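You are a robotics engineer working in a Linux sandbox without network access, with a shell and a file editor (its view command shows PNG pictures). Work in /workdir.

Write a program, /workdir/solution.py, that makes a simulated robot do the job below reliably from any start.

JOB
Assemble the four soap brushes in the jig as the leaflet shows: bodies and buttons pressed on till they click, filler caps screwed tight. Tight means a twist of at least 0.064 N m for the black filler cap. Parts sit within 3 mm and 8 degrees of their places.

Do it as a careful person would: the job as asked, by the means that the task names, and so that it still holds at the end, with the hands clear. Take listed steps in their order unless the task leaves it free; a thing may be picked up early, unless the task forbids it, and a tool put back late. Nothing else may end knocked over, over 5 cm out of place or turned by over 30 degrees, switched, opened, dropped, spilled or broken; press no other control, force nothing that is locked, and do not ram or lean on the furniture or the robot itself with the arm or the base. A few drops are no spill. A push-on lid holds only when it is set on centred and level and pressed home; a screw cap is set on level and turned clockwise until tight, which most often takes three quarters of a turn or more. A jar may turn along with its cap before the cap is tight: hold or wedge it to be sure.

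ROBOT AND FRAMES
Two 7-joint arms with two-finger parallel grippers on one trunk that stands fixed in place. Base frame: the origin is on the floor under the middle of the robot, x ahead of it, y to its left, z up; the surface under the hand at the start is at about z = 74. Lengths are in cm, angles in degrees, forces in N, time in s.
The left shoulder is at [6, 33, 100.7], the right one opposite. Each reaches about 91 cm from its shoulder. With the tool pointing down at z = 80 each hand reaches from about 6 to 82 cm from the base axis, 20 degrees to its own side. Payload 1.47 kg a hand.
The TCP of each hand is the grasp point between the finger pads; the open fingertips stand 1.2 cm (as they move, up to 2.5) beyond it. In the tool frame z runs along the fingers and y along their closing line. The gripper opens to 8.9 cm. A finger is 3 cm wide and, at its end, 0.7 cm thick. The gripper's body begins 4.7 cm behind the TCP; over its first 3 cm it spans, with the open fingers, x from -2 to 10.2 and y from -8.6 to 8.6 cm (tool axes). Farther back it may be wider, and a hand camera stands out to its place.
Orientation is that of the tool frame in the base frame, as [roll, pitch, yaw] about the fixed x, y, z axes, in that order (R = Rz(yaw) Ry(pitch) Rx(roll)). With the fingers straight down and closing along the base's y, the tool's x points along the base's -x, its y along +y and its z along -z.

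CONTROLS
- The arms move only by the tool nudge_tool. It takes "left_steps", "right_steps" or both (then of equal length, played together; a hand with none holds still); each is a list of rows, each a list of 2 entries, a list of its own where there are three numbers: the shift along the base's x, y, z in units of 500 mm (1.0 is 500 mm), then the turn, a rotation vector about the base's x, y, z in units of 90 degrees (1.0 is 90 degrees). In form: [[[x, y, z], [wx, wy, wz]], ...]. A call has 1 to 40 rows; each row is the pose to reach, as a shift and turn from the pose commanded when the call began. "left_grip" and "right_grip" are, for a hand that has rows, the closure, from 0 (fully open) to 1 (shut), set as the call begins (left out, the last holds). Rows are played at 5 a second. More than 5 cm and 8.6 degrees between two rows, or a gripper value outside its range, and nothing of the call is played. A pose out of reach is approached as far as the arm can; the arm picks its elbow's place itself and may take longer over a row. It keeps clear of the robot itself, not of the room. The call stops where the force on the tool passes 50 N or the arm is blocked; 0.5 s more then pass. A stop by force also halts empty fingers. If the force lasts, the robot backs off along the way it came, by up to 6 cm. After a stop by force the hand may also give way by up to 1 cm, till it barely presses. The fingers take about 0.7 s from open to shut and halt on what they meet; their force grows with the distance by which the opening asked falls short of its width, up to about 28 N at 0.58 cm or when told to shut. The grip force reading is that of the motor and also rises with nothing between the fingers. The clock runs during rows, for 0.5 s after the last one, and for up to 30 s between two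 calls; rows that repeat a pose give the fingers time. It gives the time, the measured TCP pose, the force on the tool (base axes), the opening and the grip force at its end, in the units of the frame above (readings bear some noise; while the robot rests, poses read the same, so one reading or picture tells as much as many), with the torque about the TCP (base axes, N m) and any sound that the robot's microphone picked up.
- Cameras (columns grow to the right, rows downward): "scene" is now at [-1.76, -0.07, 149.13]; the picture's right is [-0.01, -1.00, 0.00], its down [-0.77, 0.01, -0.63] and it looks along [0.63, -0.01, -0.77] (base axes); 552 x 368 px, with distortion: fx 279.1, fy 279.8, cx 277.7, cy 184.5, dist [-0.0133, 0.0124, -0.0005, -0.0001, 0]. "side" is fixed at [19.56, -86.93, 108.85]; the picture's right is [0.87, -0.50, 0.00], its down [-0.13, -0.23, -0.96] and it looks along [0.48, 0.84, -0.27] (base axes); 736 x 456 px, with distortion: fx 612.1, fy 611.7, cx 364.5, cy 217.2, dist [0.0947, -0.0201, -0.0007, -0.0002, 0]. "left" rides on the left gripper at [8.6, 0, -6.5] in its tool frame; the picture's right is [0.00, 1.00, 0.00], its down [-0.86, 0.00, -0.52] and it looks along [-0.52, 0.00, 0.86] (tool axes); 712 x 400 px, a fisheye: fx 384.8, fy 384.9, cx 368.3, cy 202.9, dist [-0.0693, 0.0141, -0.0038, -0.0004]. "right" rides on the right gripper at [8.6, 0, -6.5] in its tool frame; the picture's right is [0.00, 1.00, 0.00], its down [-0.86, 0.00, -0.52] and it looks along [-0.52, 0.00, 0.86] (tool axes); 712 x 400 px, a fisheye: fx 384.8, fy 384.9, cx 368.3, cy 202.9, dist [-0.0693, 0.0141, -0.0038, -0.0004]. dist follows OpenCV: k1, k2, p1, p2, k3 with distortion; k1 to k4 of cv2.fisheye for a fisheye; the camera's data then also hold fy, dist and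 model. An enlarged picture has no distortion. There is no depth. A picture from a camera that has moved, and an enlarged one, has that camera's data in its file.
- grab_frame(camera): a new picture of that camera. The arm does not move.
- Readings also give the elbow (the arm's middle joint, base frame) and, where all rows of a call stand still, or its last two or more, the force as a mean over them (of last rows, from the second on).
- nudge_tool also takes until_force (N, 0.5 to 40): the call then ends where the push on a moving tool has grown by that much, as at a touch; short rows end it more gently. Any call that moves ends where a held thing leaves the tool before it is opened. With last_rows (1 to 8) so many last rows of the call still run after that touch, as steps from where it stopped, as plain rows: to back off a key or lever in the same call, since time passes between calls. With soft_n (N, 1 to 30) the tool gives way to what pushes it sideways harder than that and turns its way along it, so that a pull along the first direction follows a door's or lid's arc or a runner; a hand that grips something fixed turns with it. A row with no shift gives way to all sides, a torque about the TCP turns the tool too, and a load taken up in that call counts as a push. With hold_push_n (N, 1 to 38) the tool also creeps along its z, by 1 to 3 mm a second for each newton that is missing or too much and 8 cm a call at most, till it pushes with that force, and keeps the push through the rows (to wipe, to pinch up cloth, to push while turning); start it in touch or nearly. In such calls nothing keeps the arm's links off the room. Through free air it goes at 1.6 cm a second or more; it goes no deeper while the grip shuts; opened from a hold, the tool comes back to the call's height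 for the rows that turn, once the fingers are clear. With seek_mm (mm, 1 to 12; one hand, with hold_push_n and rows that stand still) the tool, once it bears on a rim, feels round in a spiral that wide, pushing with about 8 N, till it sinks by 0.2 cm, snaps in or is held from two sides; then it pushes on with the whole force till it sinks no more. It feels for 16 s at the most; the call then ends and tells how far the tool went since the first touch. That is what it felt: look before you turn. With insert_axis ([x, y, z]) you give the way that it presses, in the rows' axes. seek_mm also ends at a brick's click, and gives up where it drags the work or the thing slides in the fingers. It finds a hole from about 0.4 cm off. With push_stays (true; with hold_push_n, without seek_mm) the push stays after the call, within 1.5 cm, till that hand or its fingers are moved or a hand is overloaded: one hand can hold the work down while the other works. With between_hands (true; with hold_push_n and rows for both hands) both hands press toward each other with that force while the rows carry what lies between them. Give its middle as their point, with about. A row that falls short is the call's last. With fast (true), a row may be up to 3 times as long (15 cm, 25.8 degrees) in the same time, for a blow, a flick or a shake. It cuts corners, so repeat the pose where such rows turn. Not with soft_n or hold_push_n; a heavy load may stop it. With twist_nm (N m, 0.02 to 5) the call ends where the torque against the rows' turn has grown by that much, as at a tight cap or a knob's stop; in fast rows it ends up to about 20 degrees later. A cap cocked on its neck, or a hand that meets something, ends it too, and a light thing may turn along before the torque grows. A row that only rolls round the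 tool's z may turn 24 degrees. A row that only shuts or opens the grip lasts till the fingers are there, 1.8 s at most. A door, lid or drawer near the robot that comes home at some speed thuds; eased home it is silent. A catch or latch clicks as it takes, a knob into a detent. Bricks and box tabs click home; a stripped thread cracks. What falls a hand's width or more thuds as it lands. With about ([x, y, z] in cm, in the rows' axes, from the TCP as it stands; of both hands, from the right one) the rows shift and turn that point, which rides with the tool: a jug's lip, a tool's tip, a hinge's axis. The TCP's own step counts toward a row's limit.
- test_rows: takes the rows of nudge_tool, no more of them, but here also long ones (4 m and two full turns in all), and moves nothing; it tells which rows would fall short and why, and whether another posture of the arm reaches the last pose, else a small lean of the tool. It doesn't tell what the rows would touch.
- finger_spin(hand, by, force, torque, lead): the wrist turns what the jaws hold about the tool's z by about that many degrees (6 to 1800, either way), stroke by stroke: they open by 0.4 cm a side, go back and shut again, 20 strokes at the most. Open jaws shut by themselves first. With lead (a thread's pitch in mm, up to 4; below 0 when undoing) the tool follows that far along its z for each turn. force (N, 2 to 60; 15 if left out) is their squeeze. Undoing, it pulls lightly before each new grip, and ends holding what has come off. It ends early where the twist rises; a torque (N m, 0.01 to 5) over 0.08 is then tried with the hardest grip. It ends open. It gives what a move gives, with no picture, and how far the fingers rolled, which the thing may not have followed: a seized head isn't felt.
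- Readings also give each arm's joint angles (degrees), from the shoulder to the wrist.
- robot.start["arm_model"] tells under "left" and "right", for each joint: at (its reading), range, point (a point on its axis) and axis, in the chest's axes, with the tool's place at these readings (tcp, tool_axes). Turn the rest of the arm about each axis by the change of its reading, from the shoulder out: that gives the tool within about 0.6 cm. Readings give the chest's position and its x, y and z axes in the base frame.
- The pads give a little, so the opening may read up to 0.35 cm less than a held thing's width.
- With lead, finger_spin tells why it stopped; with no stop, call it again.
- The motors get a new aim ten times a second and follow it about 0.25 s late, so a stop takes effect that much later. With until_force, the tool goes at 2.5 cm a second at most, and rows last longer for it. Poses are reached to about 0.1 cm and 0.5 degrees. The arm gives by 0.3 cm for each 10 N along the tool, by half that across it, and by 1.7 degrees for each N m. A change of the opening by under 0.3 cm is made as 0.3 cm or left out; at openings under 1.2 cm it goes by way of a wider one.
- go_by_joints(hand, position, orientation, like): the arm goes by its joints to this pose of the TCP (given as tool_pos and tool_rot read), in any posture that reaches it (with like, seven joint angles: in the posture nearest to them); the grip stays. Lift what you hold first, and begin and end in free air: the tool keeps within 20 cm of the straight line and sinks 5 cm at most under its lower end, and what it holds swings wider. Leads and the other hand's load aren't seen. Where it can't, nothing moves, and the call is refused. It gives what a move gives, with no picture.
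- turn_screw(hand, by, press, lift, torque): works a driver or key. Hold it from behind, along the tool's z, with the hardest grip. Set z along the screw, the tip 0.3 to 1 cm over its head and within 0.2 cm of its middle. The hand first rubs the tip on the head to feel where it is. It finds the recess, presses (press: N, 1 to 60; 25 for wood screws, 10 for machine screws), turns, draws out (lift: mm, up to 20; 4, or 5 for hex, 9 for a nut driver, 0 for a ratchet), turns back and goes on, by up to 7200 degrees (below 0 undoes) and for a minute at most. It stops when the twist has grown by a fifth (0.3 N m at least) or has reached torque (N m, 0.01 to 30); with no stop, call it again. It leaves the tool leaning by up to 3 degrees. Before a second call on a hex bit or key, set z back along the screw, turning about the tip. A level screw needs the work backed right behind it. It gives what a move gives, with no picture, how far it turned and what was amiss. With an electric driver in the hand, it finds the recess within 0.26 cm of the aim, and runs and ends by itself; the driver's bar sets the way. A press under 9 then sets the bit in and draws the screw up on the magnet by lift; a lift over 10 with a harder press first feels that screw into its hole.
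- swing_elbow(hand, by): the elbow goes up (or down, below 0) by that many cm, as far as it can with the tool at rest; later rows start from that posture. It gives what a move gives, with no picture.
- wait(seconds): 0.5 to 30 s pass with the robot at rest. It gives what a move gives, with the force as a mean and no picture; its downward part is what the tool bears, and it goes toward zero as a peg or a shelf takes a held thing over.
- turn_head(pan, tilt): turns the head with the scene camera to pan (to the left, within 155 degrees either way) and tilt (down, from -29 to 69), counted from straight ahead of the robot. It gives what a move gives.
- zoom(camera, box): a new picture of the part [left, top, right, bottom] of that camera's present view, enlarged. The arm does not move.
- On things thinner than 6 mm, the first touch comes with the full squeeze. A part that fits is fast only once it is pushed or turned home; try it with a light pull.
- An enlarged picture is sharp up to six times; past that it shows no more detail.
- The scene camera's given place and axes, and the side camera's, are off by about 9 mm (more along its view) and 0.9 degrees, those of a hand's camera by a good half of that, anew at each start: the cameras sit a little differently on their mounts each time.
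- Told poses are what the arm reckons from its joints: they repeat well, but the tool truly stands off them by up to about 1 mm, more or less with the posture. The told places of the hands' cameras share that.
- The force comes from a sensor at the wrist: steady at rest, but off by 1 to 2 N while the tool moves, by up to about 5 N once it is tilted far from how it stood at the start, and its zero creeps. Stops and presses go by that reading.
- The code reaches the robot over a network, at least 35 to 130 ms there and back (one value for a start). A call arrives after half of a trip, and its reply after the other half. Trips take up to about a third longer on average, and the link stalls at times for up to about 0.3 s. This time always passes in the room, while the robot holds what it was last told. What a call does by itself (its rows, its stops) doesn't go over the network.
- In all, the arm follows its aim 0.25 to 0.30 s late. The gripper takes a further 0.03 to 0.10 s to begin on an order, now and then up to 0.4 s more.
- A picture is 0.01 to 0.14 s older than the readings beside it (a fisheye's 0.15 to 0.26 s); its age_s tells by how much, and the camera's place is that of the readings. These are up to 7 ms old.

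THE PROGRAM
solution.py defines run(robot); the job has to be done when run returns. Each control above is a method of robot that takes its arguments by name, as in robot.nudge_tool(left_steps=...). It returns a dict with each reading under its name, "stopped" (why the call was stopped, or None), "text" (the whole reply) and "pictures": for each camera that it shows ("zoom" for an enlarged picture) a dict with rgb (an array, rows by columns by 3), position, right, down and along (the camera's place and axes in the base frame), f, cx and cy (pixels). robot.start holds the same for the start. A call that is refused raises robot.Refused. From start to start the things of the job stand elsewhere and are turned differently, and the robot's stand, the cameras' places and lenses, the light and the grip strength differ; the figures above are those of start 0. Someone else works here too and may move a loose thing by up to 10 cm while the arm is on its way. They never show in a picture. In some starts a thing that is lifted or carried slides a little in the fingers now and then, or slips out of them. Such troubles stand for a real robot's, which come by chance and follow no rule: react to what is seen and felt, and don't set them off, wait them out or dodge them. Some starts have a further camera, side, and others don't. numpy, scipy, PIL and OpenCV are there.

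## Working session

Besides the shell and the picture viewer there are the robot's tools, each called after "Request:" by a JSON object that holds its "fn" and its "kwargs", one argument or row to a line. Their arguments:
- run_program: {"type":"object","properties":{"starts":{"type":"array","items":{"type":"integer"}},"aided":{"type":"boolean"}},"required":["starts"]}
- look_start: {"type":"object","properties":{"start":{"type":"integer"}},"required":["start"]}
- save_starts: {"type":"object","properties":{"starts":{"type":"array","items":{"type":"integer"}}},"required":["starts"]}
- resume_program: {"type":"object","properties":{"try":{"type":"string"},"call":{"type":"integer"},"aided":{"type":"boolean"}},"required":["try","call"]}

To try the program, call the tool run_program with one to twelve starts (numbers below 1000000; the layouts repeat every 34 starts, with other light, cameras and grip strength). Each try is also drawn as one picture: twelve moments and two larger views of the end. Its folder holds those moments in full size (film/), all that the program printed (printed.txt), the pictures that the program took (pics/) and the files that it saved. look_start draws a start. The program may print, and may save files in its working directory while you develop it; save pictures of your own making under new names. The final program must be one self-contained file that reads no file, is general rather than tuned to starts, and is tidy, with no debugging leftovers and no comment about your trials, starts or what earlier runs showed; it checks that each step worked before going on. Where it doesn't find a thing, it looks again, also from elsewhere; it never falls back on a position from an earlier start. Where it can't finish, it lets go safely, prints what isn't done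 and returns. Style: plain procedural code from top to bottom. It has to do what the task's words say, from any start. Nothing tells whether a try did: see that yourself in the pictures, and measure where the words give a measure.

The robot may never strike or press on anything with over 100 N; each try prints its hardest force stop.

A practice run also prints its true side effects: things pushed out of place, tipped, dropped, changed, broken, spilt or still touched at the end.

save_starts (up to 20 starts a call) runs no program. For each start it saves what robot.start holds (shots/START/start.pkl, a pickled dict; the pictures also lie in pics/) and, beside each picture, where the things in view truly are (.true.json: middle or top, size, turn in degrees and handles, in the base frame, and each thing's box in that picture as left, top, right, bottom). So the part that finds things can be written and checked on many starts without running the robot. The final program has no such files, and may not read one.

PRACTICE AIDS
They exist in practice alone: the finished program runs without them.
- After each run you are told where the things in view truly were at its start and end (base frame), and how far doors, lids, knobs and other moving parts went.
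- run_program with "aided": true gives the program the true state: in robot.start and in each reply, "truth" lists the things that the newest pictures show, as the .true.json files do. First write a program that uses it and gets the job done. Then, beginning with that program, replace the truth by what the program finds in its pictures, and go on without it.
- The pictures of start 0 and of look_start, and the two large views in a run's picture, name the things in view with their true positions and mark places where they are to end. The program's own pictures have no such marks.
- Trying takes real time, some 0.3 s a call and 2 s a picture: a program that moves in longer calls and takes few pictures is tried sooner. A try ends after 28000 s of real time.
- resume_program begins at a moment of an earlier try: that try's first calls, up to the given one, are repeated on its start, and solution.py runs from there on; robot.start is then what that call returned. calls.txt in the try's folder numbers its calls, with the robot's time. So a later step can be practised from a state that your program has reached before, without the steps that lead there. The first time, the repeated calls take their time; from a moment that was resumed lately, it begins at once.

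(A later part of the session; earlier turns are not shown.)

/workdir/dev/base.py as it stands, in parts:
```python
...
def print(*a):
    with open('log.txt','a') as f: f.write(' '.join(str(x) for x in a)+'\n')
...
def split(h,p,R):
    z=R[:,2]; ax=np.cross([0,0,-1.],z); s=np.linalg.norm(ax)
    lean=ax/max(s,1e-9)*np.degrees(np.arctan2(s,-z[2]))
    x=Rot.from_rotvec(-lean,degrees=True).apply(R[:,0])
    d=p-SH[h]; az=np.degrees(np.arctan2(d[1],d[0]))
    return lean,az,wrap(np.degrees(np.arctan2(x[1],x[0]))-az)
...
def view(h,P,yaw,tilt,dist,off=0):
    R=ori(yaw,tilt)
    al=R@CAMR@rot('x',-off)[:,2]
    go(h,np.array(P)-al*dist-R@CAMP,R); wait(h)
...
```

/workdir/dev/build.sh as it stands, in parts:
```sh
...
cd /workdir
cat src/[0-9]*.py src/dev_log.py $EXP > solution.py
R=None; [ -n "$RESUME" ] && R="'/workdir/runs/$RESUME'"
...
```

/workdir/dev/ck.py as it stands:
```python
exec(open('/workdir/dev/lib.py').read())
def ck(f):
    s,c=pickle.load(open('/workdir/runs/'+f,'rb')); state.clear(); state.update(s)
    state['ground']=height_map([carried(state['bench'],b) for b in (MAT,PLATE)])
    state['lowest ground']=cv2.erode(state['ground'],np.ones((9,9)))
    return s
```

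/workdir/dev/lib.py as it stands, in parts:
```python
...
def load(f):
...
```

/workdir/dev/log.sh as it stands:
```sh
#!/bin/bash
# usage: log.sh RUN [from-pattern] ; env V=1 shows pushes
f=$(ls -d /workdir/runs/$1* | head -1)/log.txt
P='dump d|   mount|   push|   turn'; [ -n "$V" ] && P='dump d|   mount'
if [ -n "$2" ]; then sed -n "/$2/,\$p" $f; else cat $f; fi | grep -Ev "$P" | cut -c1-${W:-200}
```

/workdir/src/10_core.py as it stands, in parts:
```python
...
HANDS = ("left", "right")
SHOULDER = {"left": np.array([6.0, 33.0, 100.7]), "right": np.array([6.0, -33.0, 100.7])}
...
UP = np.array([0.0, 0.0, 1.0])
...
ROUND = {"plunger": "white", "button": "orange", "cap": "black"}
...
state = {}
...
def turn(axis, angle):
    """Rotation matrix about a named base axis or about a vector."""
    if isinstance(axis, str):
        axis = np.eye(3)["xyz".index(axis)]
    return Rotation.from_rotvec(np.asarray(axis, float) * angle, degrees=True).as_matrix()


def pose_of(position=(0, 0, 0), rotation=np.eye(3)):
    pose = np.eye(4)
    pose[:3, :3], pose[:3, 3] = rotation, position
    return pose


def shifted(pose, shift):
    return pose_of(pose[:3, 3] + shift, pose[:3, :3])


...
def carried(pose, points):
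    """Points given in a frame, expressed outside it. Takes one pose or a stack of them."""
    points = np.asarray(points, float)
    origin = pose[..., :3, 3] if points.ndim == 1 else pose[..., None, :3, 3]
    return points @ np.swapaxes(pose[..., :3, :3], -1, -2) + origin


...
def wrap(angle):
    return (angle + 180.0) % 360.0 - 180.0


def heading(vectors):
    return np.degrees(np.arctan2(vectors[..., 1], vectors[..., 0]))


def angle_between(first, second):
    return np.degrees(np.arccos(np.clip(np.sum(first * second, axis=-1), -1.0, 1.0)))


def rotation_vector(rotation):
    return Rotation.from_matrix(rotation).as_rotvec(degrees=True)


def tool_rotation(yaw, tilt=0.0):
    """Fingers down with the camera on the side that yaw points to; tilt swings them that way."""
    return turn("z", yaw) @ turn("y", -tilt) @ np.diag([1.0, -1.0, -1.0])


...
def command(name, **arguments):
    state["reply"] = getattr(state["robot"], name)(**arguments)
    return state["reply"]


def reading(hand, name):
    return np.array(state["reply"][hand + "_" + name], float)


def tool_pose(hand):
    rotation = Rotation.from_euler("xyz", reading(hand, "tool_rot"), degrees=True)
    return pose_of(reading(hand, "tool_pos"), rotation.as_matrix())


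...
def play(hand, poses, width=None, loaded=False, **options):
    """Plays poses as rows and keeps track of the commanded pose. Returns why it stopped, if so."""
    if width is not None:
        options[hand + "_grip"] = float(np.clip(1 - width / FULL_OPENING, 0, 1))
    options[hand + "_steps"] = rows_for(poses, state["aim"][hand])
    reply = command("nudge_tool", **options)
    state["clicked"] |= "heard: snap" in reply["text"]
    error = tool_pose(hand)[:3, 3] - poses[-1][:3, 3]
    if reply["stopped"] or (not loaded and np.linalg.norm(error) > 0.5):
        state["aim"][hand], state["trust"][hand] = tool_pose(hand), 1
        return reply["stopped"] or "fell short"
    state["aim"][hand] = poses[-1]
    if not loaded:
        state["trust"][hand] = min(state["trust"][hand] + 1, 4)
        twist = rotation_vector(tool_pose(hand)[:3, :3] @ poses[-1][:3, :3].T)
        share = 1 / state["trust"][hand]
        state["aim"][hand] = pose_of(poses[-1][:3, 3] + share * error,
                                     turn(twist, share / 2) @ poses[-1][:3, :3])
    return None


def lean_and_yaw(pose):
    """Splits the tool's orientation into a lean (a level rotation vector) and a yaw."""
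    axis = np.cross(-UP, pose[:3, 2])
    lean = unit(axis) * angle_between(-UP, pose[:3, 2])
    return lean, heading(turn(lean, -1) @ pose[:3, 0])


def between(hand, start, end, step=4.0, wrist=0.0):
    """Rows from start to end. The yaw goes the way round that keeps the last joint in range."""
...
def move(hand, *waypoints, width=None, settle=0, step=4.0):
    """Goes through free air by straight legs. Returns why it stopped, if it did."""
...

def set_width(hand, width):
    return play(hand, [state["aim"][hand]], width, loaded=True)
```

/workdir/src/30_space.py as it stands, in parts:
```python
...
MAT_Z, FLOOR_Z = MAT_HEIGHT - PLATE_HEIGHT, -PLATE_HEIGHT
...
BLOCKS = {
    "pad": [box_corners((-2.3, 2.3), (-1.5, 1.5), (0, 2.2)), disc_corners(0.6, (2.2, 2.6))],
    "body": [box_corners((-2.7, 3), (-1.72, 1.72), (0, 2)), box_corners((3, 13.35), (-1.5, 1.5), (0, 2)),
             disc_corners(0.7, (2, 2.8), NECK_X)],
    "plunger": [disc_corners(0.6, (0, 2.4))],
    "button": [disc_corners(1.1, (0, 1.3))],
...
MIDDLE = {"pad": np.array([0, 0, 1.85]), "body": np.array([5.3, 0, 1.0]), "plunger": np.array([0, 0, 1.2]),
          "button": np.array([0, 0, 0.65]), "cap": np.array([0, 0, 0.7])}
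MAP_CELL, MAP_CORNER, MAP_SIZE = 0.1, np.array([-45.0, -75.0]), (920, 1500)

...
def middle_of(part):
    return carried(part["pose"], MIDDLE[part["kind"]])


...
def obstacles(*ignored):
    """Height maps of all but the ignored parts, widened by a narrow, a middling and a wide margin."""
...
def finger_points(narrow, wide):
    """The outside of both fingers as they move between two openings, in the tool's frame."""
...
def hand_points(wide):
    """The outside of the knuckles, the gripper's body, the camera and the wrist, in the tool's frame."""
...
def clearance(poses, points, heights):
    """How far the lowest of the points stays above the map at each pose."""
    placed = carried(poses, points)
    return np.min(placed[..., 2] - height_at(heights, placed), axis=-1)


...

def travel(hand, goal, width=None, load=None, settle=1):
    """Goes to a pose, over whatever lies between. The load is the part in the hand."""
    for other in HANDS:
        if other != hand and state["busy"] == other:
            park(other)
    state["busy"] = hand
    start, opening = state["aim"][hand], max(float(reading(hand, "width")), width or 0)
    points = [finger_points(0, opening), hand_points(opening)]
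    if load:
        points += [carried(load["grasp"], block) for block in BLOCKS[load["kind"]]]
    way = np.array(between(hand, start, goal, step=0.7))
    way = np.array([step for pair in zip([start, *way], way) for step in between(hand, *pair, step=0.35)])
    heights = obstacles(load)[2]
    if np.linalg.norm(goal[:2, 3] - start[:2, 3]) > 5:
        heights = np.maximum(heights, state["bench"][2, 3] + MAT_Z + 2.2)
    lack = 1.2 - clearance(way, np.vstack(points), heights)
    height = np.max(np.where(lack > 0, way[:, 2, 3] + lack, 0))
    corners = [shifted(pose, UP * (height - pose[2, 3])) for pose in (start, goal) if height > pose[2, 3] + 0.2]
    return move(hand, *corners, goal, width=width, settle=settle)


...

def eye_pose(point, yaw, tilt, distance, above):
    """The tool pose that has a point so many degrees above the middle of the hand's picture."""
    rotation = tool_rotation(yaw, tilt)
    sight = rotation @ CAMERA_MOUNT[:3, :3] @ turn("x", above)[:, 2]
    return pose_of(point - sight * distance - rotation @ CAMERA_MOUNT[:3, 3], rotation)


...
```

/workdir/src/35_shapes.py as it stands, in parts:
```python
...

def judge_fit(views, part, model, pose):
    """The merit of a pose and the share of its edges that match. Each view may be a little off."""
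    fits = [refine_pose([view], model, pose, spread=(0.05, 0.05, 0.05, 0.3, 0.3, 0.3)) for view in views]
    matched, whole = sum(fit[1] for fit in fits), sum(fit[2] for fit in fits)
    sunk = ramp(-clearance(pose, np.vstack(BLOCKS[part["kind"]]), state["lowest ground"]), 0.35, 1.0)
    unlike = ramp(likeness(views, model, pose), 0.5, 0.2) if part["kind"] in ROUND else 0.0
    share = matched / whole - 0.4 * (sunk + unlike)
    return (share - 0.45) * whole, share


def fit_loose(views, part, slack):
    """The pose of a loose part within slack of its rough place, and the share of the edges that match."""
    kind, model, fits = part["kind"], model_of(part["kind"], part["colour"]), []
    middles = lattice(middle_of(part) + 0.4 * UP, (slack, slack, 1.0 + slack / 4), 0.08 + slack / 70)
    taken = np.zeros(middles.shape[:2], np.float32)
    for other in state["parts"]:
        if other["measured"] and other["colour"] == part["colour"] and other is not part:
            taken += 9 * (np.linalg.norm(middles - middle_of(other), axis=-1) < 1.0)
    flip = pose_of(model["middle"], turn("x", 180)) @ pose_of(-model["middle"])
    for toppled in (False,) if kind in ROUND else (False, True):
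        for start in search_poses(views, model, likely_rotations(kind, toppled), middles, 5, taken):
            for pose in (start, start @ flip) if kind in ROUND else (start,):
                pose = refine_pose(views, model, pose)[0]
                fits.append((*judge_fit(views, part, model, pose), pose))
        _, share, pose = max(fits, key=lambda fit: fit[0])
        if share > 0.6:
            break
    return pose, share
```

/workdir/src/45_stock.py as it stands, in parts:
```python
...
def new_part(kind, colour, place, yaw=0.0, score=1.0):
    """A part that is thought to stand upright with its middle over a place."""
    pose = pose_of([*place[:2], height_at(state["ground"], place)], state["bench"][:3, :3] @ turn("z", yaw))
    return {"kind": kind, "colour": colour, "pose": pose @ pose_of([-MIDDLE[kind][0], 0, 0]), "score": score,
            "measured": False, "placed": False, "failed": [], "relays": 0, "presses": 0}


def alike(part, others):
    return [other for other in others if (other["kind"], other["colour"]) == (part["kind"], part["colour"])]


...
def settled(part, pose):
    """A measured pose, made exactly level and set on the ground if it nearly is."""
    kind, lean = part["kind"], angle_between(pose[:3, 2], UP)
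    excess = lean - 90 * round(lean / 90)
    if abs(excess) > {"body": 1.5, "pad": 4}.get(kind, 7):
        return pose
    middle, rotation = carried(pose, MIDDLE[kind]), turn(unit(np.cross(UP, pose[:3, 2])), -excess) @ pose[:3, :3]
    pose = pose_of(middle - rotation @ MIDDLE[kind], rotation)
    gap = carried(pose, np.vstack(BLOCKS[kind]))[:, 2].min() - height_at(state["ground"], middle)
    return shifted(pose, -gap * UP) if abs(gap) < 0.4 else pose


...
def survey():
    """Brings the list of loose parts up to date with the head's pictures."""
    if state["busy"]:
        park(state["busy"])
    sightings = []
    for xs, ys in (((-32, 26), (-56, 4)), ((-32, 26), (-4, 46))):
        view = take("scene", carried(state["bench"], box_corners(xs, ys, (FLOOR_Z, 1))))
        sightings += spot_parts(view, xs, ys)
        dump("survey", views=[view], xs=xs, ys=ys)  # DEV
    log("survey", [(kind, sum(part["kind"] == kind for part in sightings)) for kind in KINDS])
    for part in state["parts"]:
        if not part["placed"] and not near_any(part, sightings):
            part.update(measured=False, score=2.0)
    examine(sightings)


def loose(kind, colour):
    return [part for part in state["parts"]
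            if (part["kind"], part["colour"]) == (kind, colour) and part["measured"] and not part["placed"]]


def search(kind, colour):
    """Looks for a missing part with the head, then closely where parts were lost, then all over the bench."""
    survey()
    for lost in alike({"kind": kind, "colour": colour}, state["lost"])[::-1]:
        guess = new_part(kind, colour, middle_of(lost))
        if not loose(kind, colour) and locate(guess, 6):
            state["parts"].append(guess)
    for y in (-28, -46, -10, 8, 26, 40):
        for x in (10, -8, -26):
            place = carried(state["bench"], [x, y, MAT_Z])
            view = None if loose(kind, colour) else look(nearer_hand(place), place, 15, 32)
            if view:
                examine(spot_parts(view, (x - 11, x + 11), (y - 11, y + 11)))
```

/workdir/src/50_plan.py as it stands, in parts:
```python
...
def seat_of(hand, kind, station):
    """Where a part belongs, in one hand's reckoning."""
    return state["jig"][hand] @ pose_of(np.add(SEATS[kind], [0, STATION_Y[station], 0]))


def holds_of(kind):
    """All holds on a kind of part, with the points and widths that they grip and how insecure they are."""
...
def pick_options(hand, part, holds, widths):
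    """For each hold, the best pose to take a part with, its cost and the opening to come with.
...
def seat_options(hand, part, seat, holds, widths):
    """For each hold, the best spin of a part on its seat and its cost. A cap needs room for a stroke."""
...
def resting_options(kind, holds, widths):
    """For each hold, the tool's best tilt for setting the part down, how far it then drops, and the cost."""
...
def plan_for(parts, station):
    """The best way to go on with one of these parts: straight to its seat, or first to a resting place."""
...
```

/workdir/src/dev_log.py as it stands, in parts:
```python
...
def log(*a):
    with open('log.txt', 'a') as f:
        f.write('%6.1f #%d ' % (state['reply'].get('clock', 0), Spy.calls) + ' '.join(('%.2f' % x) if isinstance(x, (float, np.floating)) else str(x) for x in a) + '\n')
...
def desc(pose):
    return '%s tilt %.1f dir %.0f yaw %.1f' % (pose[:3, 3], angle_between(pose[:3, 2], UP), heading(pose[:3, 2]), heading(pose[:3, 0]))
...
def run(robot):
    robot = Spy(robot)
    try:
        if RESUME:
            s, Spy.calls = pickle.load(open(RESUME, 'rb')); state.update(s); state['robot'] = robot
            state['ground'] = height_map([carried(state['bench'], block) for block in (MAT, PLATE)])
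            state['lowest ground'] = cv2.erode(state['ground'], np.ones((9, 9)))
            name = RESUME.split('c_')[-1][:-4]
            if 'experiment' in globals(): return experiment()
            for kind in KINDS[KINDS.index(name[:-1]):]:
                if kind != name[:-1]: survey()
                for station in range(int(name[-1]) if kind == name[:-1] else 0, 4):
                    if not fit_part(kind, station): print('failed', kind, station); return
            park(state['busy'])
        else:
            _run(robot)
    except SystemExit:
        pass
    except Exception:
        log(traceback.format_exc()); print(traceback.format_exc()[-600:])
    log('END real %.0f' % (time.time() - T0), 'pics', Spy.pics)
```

```bash
cd /workdir && for s in 0 5 8 18 20; do echo "== $s"; W=185 dev/log.sh 015_start$s | grep -v STOP | grep -A9 "LOST" | grep -E "LOST|locate|survey|PLAN" ; done
```

```text
== 0
 396.4 #241 LOST body [43.51  0.27 83.49] stopped in row 5 (right hand): the held thing left the tool; the commanded pose is now the measured one 0.0
 404.2 #247 survey [('pad', 0), ('body', 5), ('plunger', 6), ('button', 4), ('cap', 8)]
 411.8 #251 locate body green left [47.84  3.53 74.97] 1.70 -> [41.49  1.21 76.66] tilt 96.9 dir -44 yaw 46.1 share 0.20 | err [3.1  1.39 1.41] true tilt 0 yaw 44.0
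 425.8 #253 locate body green left [47.84  3.53 74.97] 1.70 -> [41.82  1.64 76.53] tilt 99.2 dir -43 yaw 45.9 share 0.16 | err [3.43 1.82 1.41] true tilt 0 yaw 44.0
 445.3 #257 locate body green left [43.06  2.75 74.97] 1.70 -> [39.28 -1.13 74.29] tilt 0.5 dir 10 yaw 44.1 share 0.81 | err [ 0.04 -0.1   0.25] true tilt 0 yaw 44.0
 445.3 #257 PLAN body 0 right cost 0.94 True [43.1   2.56 74.97] tool 5.00 point [0.  0.  1.2] in tool [0.   0.   1.88]
 852.6 #614 LOST button [58.19  0.01 86.01] None 0.97
 860.5 #620 survey [('pad', 0), ('body', 0), ('plunger', 0), ('button', 3), ('cap', 8)]
 868.1 #624 locate button orange left [52.37  8.15 74.62] 1.70 -> [52.58  8.03 75.62] tilt 174.5 dir -171 yaw -177.2 share 0.75 | err [ 0.01 -0.08  0.28] true tilt 180 yaw -124.0
 868.1 #624 PLAN button 1 right cost 1.35 True [ 63.41 -22.3   75.52] tool 0.00 point [0.   0.   0.65] in tool [0.   0.   2.11]
== 5
 414.7 #262 LOST body [63.22 42.91 84.67] stopped in row 4 (left hand): the held thing left the tool; the commanded pose is now the measured one 0.0
 421.9 #268 survey [('pad', 0), ('body', 2), ('plunger', 5), ('button', 4), ('cap', 8)]
 428.7 #272 locate body pink left [57.99 43.73 75.86] 1.70 -> [63.33 44.98 75.01] tilt 0.3 dir -83 yaw 179.7 share 0.89 | err [-0.02  0.    0.11] true tilt 0 yaw -180.0
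 428.7 #272 PLAN body 2 left cost 3.56 True [58.03 45.   75.86] tool 0.00 point [0.  0.  1.2] in tool [0.   0.   1.89]
 439.6 #277 survey [('pad', 0), ('body', 2), ('plunger', 4), ('button', 5), ('cap', 8)]
 446.6 #281 locate body pink left [58.03 45.   75.86] 1.70 -> [64.83 44.71 78.98] tilt 176.1 dir 166 yaw -165.0 share 0.08 | err [-2.32  6.55  1.6 ] true tilt 0 yaw -164.0
 461.4 #283 locate body pink left [58.03 45.   75.86] 1.70 -> [59.88 51.5  76.84] tilt 89.4 dir -171 yaw -80.8 share 0.09 | err [-2.54  9.19  0.52] true tilt 0 yaw -164.0
 481.7 #287 locate body pink left [61.41 36.71 75.86] 1.70 -> [67.03 38.25 75.1 ] tilt 0.1 dir -147 yaw -164.1 share 0.86 | err [-0.02 -0.02  0.19] true tilt 0 yaw -164.0
 481.7 #287 PLAN body 2 left cost 3.55 True [61.93 36.8  75.86] tool 0.00 point [0.  0.  1.2] in tool [0.   0.   1.89]
 791.0 #527 LOST button [60.57 -0.61 85.64] stopped in row 7 (left hand): the held thing left the tool; the commanded pose is now the measured one 0.0
 799.8 #533 survey [('pad', 0), ('body', 0), ('plunger', 0), ('button', 5), ('cap', 8)]
 809.6 #537 locate button orange right [60.37 -0.47 76.71] 1.70 -> [58.75 -2.59 75.92] tilt 74.6 dir 92 yaw -2.9 share -0.71 | err [ 0.02 10.84  0.59] true tilt 0 yaw 124.0
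 813.1 #539 locate button orange right [60.37 -0.47 76.71] 1.70 -> [58.29 -1.7  76.1 ] tilt 90.0 dir -38 yaw 52.3 share -0.73 | err [ 0.1  10.71  0.6 ] true tilt 0 yaw 124.0
 820.2 #543 locate button orange right [ 58.68 -12.69  75.51] 1.70 -> [ 58.7  -12.82  74.77] tilt 0.9 dir -17 yaw 15.0 share 0.92 | err [ 0.01 -0.03 -0.08] true tilt 0 yaw 124.0
 820.2 #543 PLAN button 0 right cost 2.17 True [ 58.71 -12.83  75.51] tool 10.00 point [0.   0.   0.65] in tool [-0.9   0.    2.23]
== 8
 399.8 #177 LOST pad [47.04 14.46 82.83] stopped in row 18 (right hand): the held thing left the tool; the commanded pose is now the measured one 0.0
 408.7 #183 survey [('pad', 4), ('body', 4), ('plunger', 9), ('button', 4), ('cap', 10)]
 416.3 #187 locate pad green left [47.04 14.45 77.93] 1.70 -> [49.2  14.95 75.74] tilt 52.1 dir 170 yaw 101.1 share -0.00 | err [3.99 4.33 0.24] true tilt 33 yaw 11.0
 425.4 #189 locate pad green left [47.04 14.45 77.93] 1.70 -> [44.16 13.81 76.78] tilt 91.6 dir 1 yaw 91.4 share 0.33 | err [1.26 3.03 0.45] true tilt 33 yaw 11.0
 437.8 #193 locate pad green left [44.33 10.77 75.83] 1.70 -> [44.9  10.92 75.15] tilt 32.3 dir -169 yaw 10.7 share 0.75 | err [ 0.02 -0.02 -0.05] true tilt 33 yaw 11.0
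 449.9 #198 locate plunger white right [ 40.15 -20.26  75.18] 1.70 -> [ 39.94 -20.17  74.  ] tilt 0.3 dir -112 yaw -15.8 share 0.87 | err [ 0.04  0.03 -0.  ] true tilt 0 yaw -22.0
 449.9 #198 PLAN pad 0 left cost 2.09 True [43.93 10.73 76.71] tool 7.30 point [0.   0.   1.85] in tool [0.9  0.   2.09]
== 18
 332.8 #189 LOST pad [52.07  4.49 82.81] stopped in row 11 (right hand): the held thing left the tool; the commanded pose is now the measured one 0.0
 340.9 #195 survey [('pad', 1), ('body', 4), ('plunger', 11), ('button', 4), ('cap', 8)]
 348.7 #199 locate pad yellow left [52.08  4.48 77.92] 1.70 -> [54.41  4.53 78.57] tilt 89.1 dir 179 yaw -72.9 share 0.43 | err [-2.89 -6.65  1.18] true tilt 0 yaw 0.0
 357.7 #201 locate pad yellow left [52.08  4.48 77.92] 1.70 -> [54.03  4.81 77.6 ] tilt 90.2 dir -180 yaw 129.5 share 0.11 | err [-3.27 -6.39  0.2 ] true tilt 0 yaw 0.0
 374.7 #206 locate pad yellow right [54.1  -4.31 76.72] 1.70 -> [54.36 -6.24 76.45] tilt 84.7 dir 91 yaw 1.0 share 0.66 | err [ 0.04 -0.15  0.17] true tilt 86 yaw 1.0
 374.7 #206 PLAN pad 3 right cost 7.85 True [54.33 -4.4  76.62] tool 29.68 point [0.   0.   1.85] in tool [-0.9  -0.    2.19]
== 20
 793.7 #464 LOST plunger [52.76 -5.7  85.35] stopped in row 8 (right hand): the held thing left the tool; the commanded pose is now the measured one 0.0
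 801.5 #470 survey [('pad', 0), ('body', 0), ('plunger', 4), ('button', 5), ('cap', 9)]
 810.9 #474 locate plunger white right [52.74 -5.73 77.26] 1.70 -> [52.33 -5.77 77.03] tilt 93.3 dir 178 yaw 74.2 share -0.00 | err [-4.57 19.16  1.46] true tilt 90 yaw -165.0
 816.4 #476 locate plunger white right [52.74 -5.73 77.26] 1.70 -> [52.75 -5.84 77.34] tilt 84.2 dir -178 yaw 67.3 share -0.01 | err [-4.14 19.01  1.97] true tilt 90 yaw -165.0
 824.0 #480 locate plunger white right [ 54.32 -24.67  76.06] 1.70 -> [ 56.87 -24.57  75.5 ] tilt 90.0 dir -165 yaw -76.2 share 0.76 | err [ 0.01  0.03 -0.  ] true tilt 90 yaw -165.0
 832.1 #484 locate cap black right [ 57.04 -37.09  75.56] 1.70 -> [ 56.94 -37.39  73.51] tilt 20.5 dir -14 yaw 178.1 share 0.04 | err [ 13.38 -11.34  -0.94] true tilt 30 yaw 85.0
 838.4 #486 locate cap black right [ 57.04 -37.09  75.56] 1.70 -> [ 57.71 -37.37  73.8 ] tilt 12.4 dir -164 yaw -53.8 share 0.03 | err [ 13.77 -11.32  -0.61] true tilt 30 yaw 85.0
 846.5 #490 locate cap black right [ 56.93 -31.3   75.56] 1.70 -> [ 57.16 -32.21  73.82] tilt 30.1 dir 61 yaw -58.7 share 0.05 | err [13.53 -5.81 -0.68] true tilt 30 yaw 85.0
 852.7 #492 locate cap black right [ 56.93 -31.3   75.56] 1.70 -> [ 57.52 -31.37  73.61] tilt 7.8 dir -109 yaw -60.9 share -0.00 | err [13.69 -5.36 -0.8 ] true tilt 30 yaw 85.0
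 861.3 #496 locate cap black right [ 55.02 -24.7   75.56] 1.70 -> [ 56.15 -25.03  75.59] tilt 71.8 dir -151 yaw -22.8 share 0.44 | err [ 5.77 -7.75  0.21] true tilt 0 yaw -15.0
```

```bash
cd /workdir && cat > dev/x2.py <<'E'
exec(open('/workdir/dev/ck.py').read())
for f,kind,st in (('015_start20/c_cap3.pkl','cap',3),('015_start8/c_cap2.pkl','cap',2)):
    ck(f); print(f, state['bench'][:3,3])
    for p in state['parts']:
        if not p['placed']: print('  ',p['kind'],desc(p['pose']),p['measured'],p['relays'])
    parts=loose(kind,ROUND[kind])
    holds, points, widths, insecurity = holds_of(kind)
    resting = resting_options(kind, holds, widths)[2]
    for hand in HANDS:
        s=seat_options(hand,parts[0],seat_of(hand,kind,st),holds,widths)[1]; print(hand,'seat',s.min())
        for part in parts:
            poses,costs,_=pick_options(hand,part,holds,widths); print('   pick',costs.min(),'direct',(costs+s).min(),'relay',(costs+resting).min())
    plan=plan_for(parts,st); print(plan and (plan['cost'],plan['direct']))
E
python dev/x2.py; W=185 dev/log.sh 015_start8 "CHECKPOINT cap2" | head -20
```

```text
015_start20/c_cap3.pkl [51.01 -0.43 76.06]
   button [ 55.61 -45.8   75.26] tilt 180.0 dir 32 yaw -53.4 True 0
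   cap [ 44.24 -26.04  74.72] tilt 31.7 dir 179 yaw -9.8 True 0
   cap [ 44.34 -26.04  74.76] tilt 31.4 dir 178 yaw -20.5 True 0
left seat 1.7898529676840507
   pick inf direct inf relay inf
   pick inf direct inf relay inf
right seat 1.902318967594137
   pick inf direct inf relay inf
   pick inf direct inf relay inf
None
015_start8/c_cap2.pkl [51.01  4.55 76.08]
   cap [ 45.91 -34.3   74.88] tilt 0.0 dir -41 yaw -8.2 True 0
   cap [ 45.92 -34.31  74.88] tilt 0.0 dir 103 yaw -12.1 True 0
left seat 2.071903352538578
   pick inf direct inf relay inf
   pick inf direct inf relay inf
right seat 1.700417954160798
   pick inf direct inf relay inf
   pick inf direct inf relay inf
None
1625.7 #1032 CHECKPOINT cap2 call 1032 real 3234 pics 166
1625.7 #1032 NO PLAN cap 2 2
1625.7 #1032 RESULT cap 2 False
1625.7 #1032 CHECKPOINT cap3 call 1032 real 3236 pics 166
1625.7 #1032 NO PLAN cap 3 2
1625.7 #1032 RESULT cap 3 False
1634.8 #1033 END real 3247 pics 166
```

```bash
cd /workdir && cat runs/015_start*/log.txt | grep HEARD | sed 's/.*HEARD//' | sort | uniq -c; cat runs/015_start*/log.txt | grep STOP | sed 's/.*STOP nudge_tool stopped in row [0-9]* ([a-z ]*)//' | cut -c1-70 | sort | uniq -c; python - <<'E'
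import re,glob,numpy as np
rows=[]
for s in (1,4,5,8,11,17,20,21):
    for l in open(f'runs/015_start{s}/log.txt'):
        m=re.search(r'turn (\S+) \[(.*?)\] \[(.*?)\] twist (\S+) (\d)',l)
        if m: rows.append((s,float(m[1]),*map(float,m[3].split()),float(m[4]),int(m[5])))
r=np.array(rows); f=r[(r[:,1]<680)&(r[:,6]==0)]
print(len(f),np.percentile(f[:,5],[0,1,10,50,90,99,100]))
print('side force',np.percentile(np.hypot(f[:,2],f[:,3]),[50,90,99,100]),'fz',np.percentile(f[:,4],[0,1,10,50,90,99,100]))
E
for s in 5 11; do grep -E "     turn" runs/015_start$s/log.txt | awk '$4>670' | cut -c1-110; done
```

```text
     94  heard: snap
      1 : the force on the tool passed its limit at 70 N (the readings are fro
     35 : the held thing left the tool; the commanded pose is now the measured
     65 : the torque grew by the amount asked; the commanded pose is now the m
635 [-0.034   -0.02232 -0.003    0.011    0.03     0.066    0.086  ]
side force [ 1.07563934  2.22307487  3.75387651 11.80381294] fz [-0.7   -0.2    1.14   2.5    3.396  4.532  5.2  ]
1112.2 #747      turn 674.59 [ 0.11 -0.18  0.26] [1.22 1.02 1.5 ] twist -0.003 0
1114.2 #748      turn 705.39 [ 0.04 -0.15  0.23] [1.59 0.4  0.5 ] twist -0.093 4
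1115.3 #749      turn 711.09 [ 0.07 -0.21  0.22] [-0.72 -0.51  2.29] twist 0.091 3
1116.5 #750      turn 717.19 [ 0.05 -0.21  0.22] [ 1.17 -0.74  2.29] twist 0.108 2
1224.8 #814      turn 674.95 [-0.01 -0.12  0.03] [ 1.29 -0.44  0.8 ] twist 0.010 0
1226.8 #815      turn 707.75 [-0.02 -0.13  0.02] [ 1.49 -0.38  0.8 ] twist -0.082 4
1227.9 #816      turn 713.35 [ 0.03 -0.17  0.03] [-0.25 -1.28  1.9 ] twist 0.081 3
1228.9 #817      turn 719.25 [ 0.03 -0.16  0.02] [ 0.89 -1.09  2.1 ] twist 0.099 2
1336.7 #880      turn 674.61 [ 0.13 -0.16  0.12] [-1.9   0.15 -0.1 ] twist 0.001 0
1338.8 #881      turn 708.31 [ 0.14 -0.16  0.06] [-0.88 -0.47  0.2 ] twist 0.059 4
1339.8 #882      turn 714.21 [ 0.12 -0.14  0.05] [-1.24 -1.59  2.  ] twist 0.166 3
1445.4 #942      turn 674.94 [-0.32 -0.03  0.16] [ 1.18 -0.9   2.3 ] twist 0.026 0
1447.3 #943      turn 703.23 [-0.34  0.02  0.16] [ 1.05 -0.81  1.4 ] twist 0.007 4
1448.3 #944      turn 709.14 [-0.34 -0.06  0.15] [-0.34 -2.35  1.8 ] twist 0.114 3
 993.1 #708      turn 674.85 [0.01 0.17 0.23] [-0.24  0.46  2.2 ] twist -0.001 0
 995.4 #709      turn 702.85 [0.01 0.18 0.22] [0.11 0.54 1.3 ] twist -0.011 4
 996.5 #710      turn 708.55 [-0.03  0.12  0.2 ] [ 0.2  -0.34  1.  ] twist 0.080 3
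 997.5 #711      turn 714.45 [-0.03  0.15  0.19] [-0.3  -0.52  2.5 ] twist 0.111 2
1111.6 #774      turn 674.25 [0.05 0.08 0.35] [-0.25 -0.41  0.1 ] twist 0.021 0
1113.6 #775      turn 705.75 [0.03 0.06 0.32] [-0.11  0.2   0.5 ] twist -0.050 4
1114.8 #776      turn 711.45 [0.01 0.01 0.31] [-0.01 -0.86  1.4 ] twist 0.101 3
1293.4 #877      turn 674.30 [-0.19  0.04  0.21] [ 1.06 -0.02  2.4 ] twist 0.006 0
1296.6 #878      turn 715.21 [-0.18  0.02  0.21] [ 1.18 -0.29  0.8 ] twist -0.041 4
1297.6 #879      turn 720.80 [-0.18  0.03  0.21] [1.11 0.3  2.5 ] twist 0.078 3
1305.0 #884      turn 726.52 [-0.21 -0.02  0.25] [-0.12 -0.79  2.4 ] twist 0.084 2
1306.0 #885      turn 732.31 [-0.2   0.05  0.25] [ 0.36 -1.27  2.9 ] twist 0.111 1
1413.1 #947      turn 674.85 [-0.19 -0.19  0.18] [-2.91  1.93  1.59] twist 0.045 0
1415.4 #948      turn 714.95 [-0.25 -0.1   0.16] [-0.73  1.11 -0.21] twist -0.058 4
1416.5 #949      turn 720.20 [-0.25 -0.06  0.15] [-1.    0.49  1.4 ] twist 0.150 3
1520.8 #1009      turn 675.24 [ 0.04 -0.04  0.26] [-0.29 -1.23  2.1 ] twist 0.016 0
1522.7 #1010      turn 702.94 [-0.01 -0.05  0.24] [-0.75 -0.52  0.9 ] twist -0.052 4
1523.8 #1011      turn 708.65 [ 0.05 -0.1   0.22] [-1.33 -1.49  1.8 ] twist 0.102 3
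```

```bash
cd /workdir && W=200 dev/log.sh 015_start1 | sed -n '/CHECKPOINT pad1/,/CHECKPOINT pad2/p' | cut -c1-200
```

```text
 266.8 #140 CHECKPOINT pad1 call 140 real 492 pics 60
 266.8 #140 PLAN pad 1 right cost 9.45 True [ 79.79 -24.45  76.22] tool 19.35 point [0.   0.   1.85] in tool [-1.2   0.    2.04]
 271.3 #142 hover pad right [ 79.16 -24.5   74.49] tilt 20.1 dir -0 yaw 89.5 moved [ 0.01 -0.05  0.01] share 0.91 | err [ 0.01 -0.01 -0.09] true tilt 23 yaw 89.0
 274.6 #144 down False [-0.01 -0.05 -0.  ] [-0.   0.2  0.1]
 276.2 #145 shut 5.48 27.0 [ 0.3 -0.4 -0.1]
 276.2 #145 GRIP FAILED
 285.0 #152 locate pad blue right [ 79.79 -24.45  76.22] 1.70 -> [ 79.24 -24.54  74.49] tilt 19.0 dir 0 yaw 90.3 share 0.90 | err [-0.04  0.06  0.02] true tilt 21 yaw 90.0
 285.0 #152 PLAN pad 1 right cost 11.20 False [ 79.84 -24.54  76.24] tool 20.00 point [0.   0.   1.85] in tool [0.9  0.   1.74]
 289.9 #154 hover pad right [ 79.21 -24.55  74.49] tilt 19.0 dir 0 yaw 90.3 moved [-0.03 -0.01  0.01] share 0.90 | err [-0.07  0.05  0.02] true tilt 21 yaw 90.0
 293.2 #156 down False [-0.05 -0.01  0.04] [0.2 0.1 0.2]
 295.0 #157 shut 5.48 28.0 [-0.3  0.1  0.2]
 295.0 #157 GRIP FAILED
 303.9 #164 locate pad blue right [ 79.84 -24.54  76.24] 1.70 -> [ 79.3  -24.63  74.47] tilt 18.5 dir 1 yaw 90.3 share 0.90 | err [ 0.01 -0.03 -0.  ] true tilt 21 yaw 90.0
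 303.9 #164 PLAN pad 1 right cost 11.37 True [ 79.89 -24.63  76.22] tool 43.53 point [0.   0.   1.85] in tool [-1.2   0.    2.09]
 309.8 #166 hover pad right [ 79.38 -24.67  74.47] tilt 18.5 dir 1 yaw 90.3 moved [ 0.08 -0.03  0.  ] share 0.93 | err [ 0.09 -0.06  0.  ] true tilt 21 yaw 90.0
 313.1 #168 down False [ 0.   -0.04  0.04] [ 0.4 -0.3  0.5]
 314.9 #169 shut 3.04 25.0 [ 0.3 -0.4  3. ]
 320.2 #172 in hand [56.91 -2.17 79.12] tilt 1.5 dir -0 yaw 0.5 moved [-0.08 -0.01  0.04] share 0.42 | err [ 0.45  0.13 -0.68] true tilt 23 yaw -2.0
 321.9 #173   above | pad [60.6, -2.2, 79.5] tilt 22 yaw -2.0
 328.8 #181 peck pad (0, 0) height 0.04 gave way [0.06 0.03]
 332.7 #185 seated? [60.39 -2.3  76.5 ] tilt 3.5 dir 1 yaw 0.4 off [-0.66 -0.18  0.34] share 0.78 | err [-0.03  0.   -0.1 ] true tilt 13 yaw 0.0
 335.7 #187 seated? [60.81 -2.08 77.42] tilt 1.4 dir 42 yaw 3.2 off [-0.24  0.03  1.25] share 0.55 | err [0.33 0.24 0.82] true tilt 13 yaw 0.0
 335.7 #187 NOT SEATED
 340.5 #191 locate pad blue right [60.84 -2.05 79.27] 3 -> [60.2  -2.33 76.59] tilt 12.5 dir 6 yaw 0.3 share 0.85 | err [-0.02  0.   -0.04] true tilt 13 yaw 0.0
 349.8 #195 locate pad blue right [60.6  -2.29 78.39] 1.70 -> [60.21 -2.24 76.72] tilt 12.6 dir 2 yaw 0.4 share 0.88 | err [-0.01  0.07  0.08] true tilt 13 yaw 0.0
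 349.8 #195 PLAN pad 1 right cost 0.87 True [60.61 -2.23 78.52] tool 12.58 point [0.   0.   1.85] in tool [0.   0.   1.91]
 356.3 #197 hover pad right [60.25 -2.33 76.71] tilt 12.6 dir 2 yaw 0.4 moved [ 0.04 -0.09 -0.  ] share 0.86 | err [ 0.03 -0.02  0.08] true tilt 13 yaw 0.0
 359.6 #199 down False [ 0.02 -0.    0.  ] [ 0.2 -0.1  0. ]
 360.9 #200 shut 3.0 28.1 [-0.1  1.   1. ]
 363.6 #203 in hand [56.99 -2.17 79.13] tilt 0.7 dir 8 yaw 0.5 moved [-0.01 -0.02 -0.04] share 0.69 | err [0.1  0.04 0.13] true tilt 1 yaw 0.0
 365.3 #204   above | pad [60.9, -2.2, 78.6] tilt 1 yaw 0.0
 373.1 #213 peck pad (0, 0) height 0.13 gave way [-0.01  0.06]
 377.0 #217 seated? [60.88 -2.17 76.2 ] tilt 0.5 dir 9 yaw -0.0 off [-0.08 -0.09 -0.05] share 0.90 | err [-0.01 -0.07  0.1 ] true tilt 0 yaw 0.0
 377.0 #217 RESULT pad 1 True
 377.0 #217 CHECKPOINT pad2 call 217 real 673 pics 77
```

```bash
cd /workdir && cp -r src dev/src_015 && python - <<'E'
import re
def sub(f,a,b,n=1):
    s=open('src/'+f).read(); assert s.count(a)>=1,(f,a); assert n==0 or s.count(a)==n,(f,a,s.count(a)); open('src/'+f,'w').write(s.replace(a,b))

# ---- core
sub('10_core.py','''    error = tool_pose(hand)[:3, 3] - poses[-1][:3, 3]
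    if reply["stopped"] or (not loaded and np.linalg.norm(error) > 0.5):
        state["aim"][hand], state["trust"][hand] = tool_pose(hand), 1
        return reply["stopped"] or "fell short"
''','''    error = tool_pose(hand)[:3, 3] - poses[-1][:3, 3]
    twist = rotation_vector(tool_pose(hand)[:3, :3] @ poses[-1][:3, :3].T)
    bend = loaded * np.linalg.norm(reading(hand, "contact_force")) / 25
    if reply["stopped"] or np.linalg.norm(error) > 0.5 + bend or np.linalg.norm(twist) > 4 + 2 * bend:
        if not reply["stopped"]: log("      SHORT", error, twist, reading(hand, "joint angles"))  # DEV
        state["aim"][hand], state["trust"][hand] = tool_pose(hand), 1
        return reply["stopped"] or "fell short"
''')
sub('10_core.py','''        twist = rotation_vector(tool_pose(hand)[:3, :3] @ poses[-1][:3, :3].T)
        share = 1''','''        share = 1''')
sub('10_core.py','''def set_width(hand, width):''','''def swing_to(hand, pose):
    """Goes by the joints into the posture with the elbow up, which rows alone would drift away from."""
    side, bearing = (1 if hand == "right" else -1), heading(pose[:3, 3] - SHOULDER[hand])
    like = [side * bearing, 0, 0, 120, 0, 70, side * wrap(bearing - lean_and_yaw(pose)[1])]
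    try:
        command("go_by_joints", hand=hand, position=pose[:3, 3].tolist(), like=[float(angle) for angle in like],
                orientation=Rotation.from_matrix(pose[:3, :3]).as_euler("xyz", degrees=True).tolist())
        log("      swing", hand, tool_pose(hand)[:3, 3], reading(hand, "joint angles"))
        state["aim"][hand], state["trust"][hand] = tool_pose(hand), 1
    except state["robot"].Refused:
        log("      SWING REFUSED", hand, tool_pose(hand)[:3, 3], reading(hand, "joint angles"), traceback.format_exc()[-200:])
        move(hand, pose)


def wound_up(hand, limits):
    """Whether one of the four joints that turn about the arm's length has gone beyond its limit."""
    return np.any(np.abs(reading(hand, "joint angles")[::2]) > limits)


def set_width(hand, width):''')

# ---- space
s=open('src/30_space.py').read()
a=s.index('def travel('); b=s.index('def eye_pose(')
s=s[:a]+'''def pass_over(hand, goal, width=None, load=None, settle=0):
    """Goes to a pose, over whatever lies between. The load is the part in the hand."""
    start, opening = state["aim"][hand], max(float(reading(hand, "width")), width or 0)
    points = [finger_points(0, opening), hand_points(opening)]
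    if load:
        points += [carried(load["grasp"], block) for block in BLOCKS[load["kind"]]]
    way = np.array(between(hand, start, goal, step=0.7))
    way = np.array([step for pair in zip([start, *way], way) for step in between(hand, *pair, step=0.35)])
    heights = obstacles(load)[2]
    if np.linalg.norm(goal[:2, 3] - start[:2, 3]) > 5:
        heights = np.maximum(heights, state["bench"][2, 3] + MAT_Z + 2.2)
    lack = 1.2 - clearance(way, np.vstack(points), heights)
    height = np.max(np.where(lack > 0, way[:, 2, 3] + lack, 0))
    corners = [shifted(pose, UP * (height - pose[2, 3])) for pose in (start, goal) if height > pose[2, 3] + 0.2]
    return move(hand, *corners, goal, width=width, settle=settle)


def park(load=None):
    """Takes the busy hand to its side of the table, out of the other's way and of the head's view."""
    hand, state["busy"] = state["busy"], None
    if hand:
        pass_over(hand, (PARKED if wound_up(hand, EASY_LIMITS) else READY)[hand], load=load)
        swing_to(hand, PARKED[hand])


def travel(hand, goal, width=None, load=None, settle=1):
    """Gives a hand its turn and takes it to a pose; once more from its parking place if the arm winds itself up."""
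    for last in (False, True):
        if state["busy"] != hand:
            park()
            swing_to(hand, READY[hand])
            state["busy"] = hand
        stopped = pass_over(hand, goal, width, load, settle)
        if last or not wound_up(hand, LOADED_LIMITS if load else EASY_LIMITS):
            return stopped
        log("WOUND UP", hand, bool(load), goal[:3, 3], reading(hand, "joint angles"))
        park(load)


'''+s[b:]
s=s.replace('''MAP_CELL, MAP_CORNER,''','''PARKED = {hand: pose_of([34, 1.45 * SHOULDER[hand][1], 103], tool_rotation(0, 10)) for hand in HANDS}
READY = {hand: pose_of([60, 0.75 * SHOULDER[hand][1], 94], tool_rotation(0)) for hand in HANDS}
EASY_LIMITS, LOADED_LIMITS = (110, 85, 125, 165), (140, 140, 140, 168)
MAP_CELL, MAP_CORNER,''')
open('src/30_space.py','w').write(s)
sub('40_bench.py','''    for hand in HANDS:
        park(hand)
''','''    for hand in HANDS:
        move(hand, PARKED[hand])
        swing_to(hand, PARKED[hand])
''')
sub('40_bench.py','park(state["busy"])','park()')
sub('45_stock.py','''    if state["busy"]:
        park(state["busy"])
''','''    park()
''')
sub('70_run.py','''    if state["busy"]:
        park(state["busy"])
''','''    park()
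''')
sub('dev_log.py',"park(state['busy'])","park()")

# ---- shapes: duplicates, prior for lying parts
sub('35_shapes.py','''    """The merit of a pose and the share of its edges that match. Each view may be a little off."""''',
'''    """The merit of a pose and the share of its edges that match. Each view may be a little off.

    The ends of a lying part are hard to tell apart, so it counts which way it was known to point.
    """''')
sub('35_shapes.py','''    share = matched / whole - 0.4 * (sunk + unlike)
    return (share - 0.45) * whole, share
''','''    share = matched / whole - 0.4 * (sunk + unlike) - taken(part, carried(pose, MIDDLE[part["kind"]]))
    return (share - 0.45 + 0.05 * pose[:2, 2] @ part["pose"][:2, 2]) * whole, share
''')
sub('35_shapes.py','''def judge_fit(''','''def taken(part, middles):
    """Whether other parts of the same colour are known to be at these places."""
    others = [middle_of(other) for other in state["parts"]
              if other["measured"] and other["colour"] == part["colour"] and other is not part]
    return np.any(np.linalg.norm(middles[..., None, :] - np.reshape(others, (-1, 3)), axis=-1) < 0.9, axis=-1)


def judge_fit(''')
sub('35_shapes.py','''    taken = np.zeros(middles.shape[:2], np.float32)
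    for other in state["parts"]:
        if other["measured"] and other["colour"] == part["colour"] and other is not part:
            taken += 9 * (np.linalg.norm(middles - middle_of(other), axis=-1) < 1.0)
''','')
sub('35_shapes.py','middles, 5, taken):','middles, 5, 9.0 * taken(part, middles)):')

# ---- stock
sub('45_stock.py','"relays": 0, "presses": 0}','"relays": 0, "presses": 0, "turned": 0.0}')
sub('45_stock.py','''    """A measured pose, made exactly level and set on the ground if it nearly is."""
    kind, lean = part["kind"], angle_between(pose[:3, 2], UP)
''','''    """A measured pose, made exactly level and set on the ground if it nearly is. A round part's y is level."""
    kind, lean = part["kind"], angle_between(pose[:3, 2], UP)
    if kind in ROUND:
        pose = pose_of(pose[:3, 3], turn("z", heading(pose[:3, 2])) @ turn("y", lean))
''')
sub('45_stock.py','''    """Looks for a missing part with the head, then closely where parts were lost, then all over the bench."""
    survey()
    for lost in alike({"kind": kind, "colour": colour}, state["lost"])[::-1]:
        guess = new_part(kind, colour, middle_of(lost))
''','''    """Looks for a missing part with the head, then closely where it was lost and in the jig, then everywhere."""
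    survey()
    places = [middle_of(lost) for lost in alike({"kind": kind, "colour": colour}, state["lost"])[::-1]]
    for place in places + [carried(state["bench"], [x, y, 0]) for y in (-10, 0, 10) for x in (0, 11)]:
        guess = new_part(kind, colour, place)
''')
E
grep -n "park(" src/*.py
```

```text
src/30_space.py:143:def park(load=None):
src/30_space.py:155:            park()
src/30_space.py:162:        park(load)
src/40_bench.py:87:    park()
src/45_stock.py:143:    park()
src/70_run.py:66:    park()
src/dev_log.py:68:            park()
```

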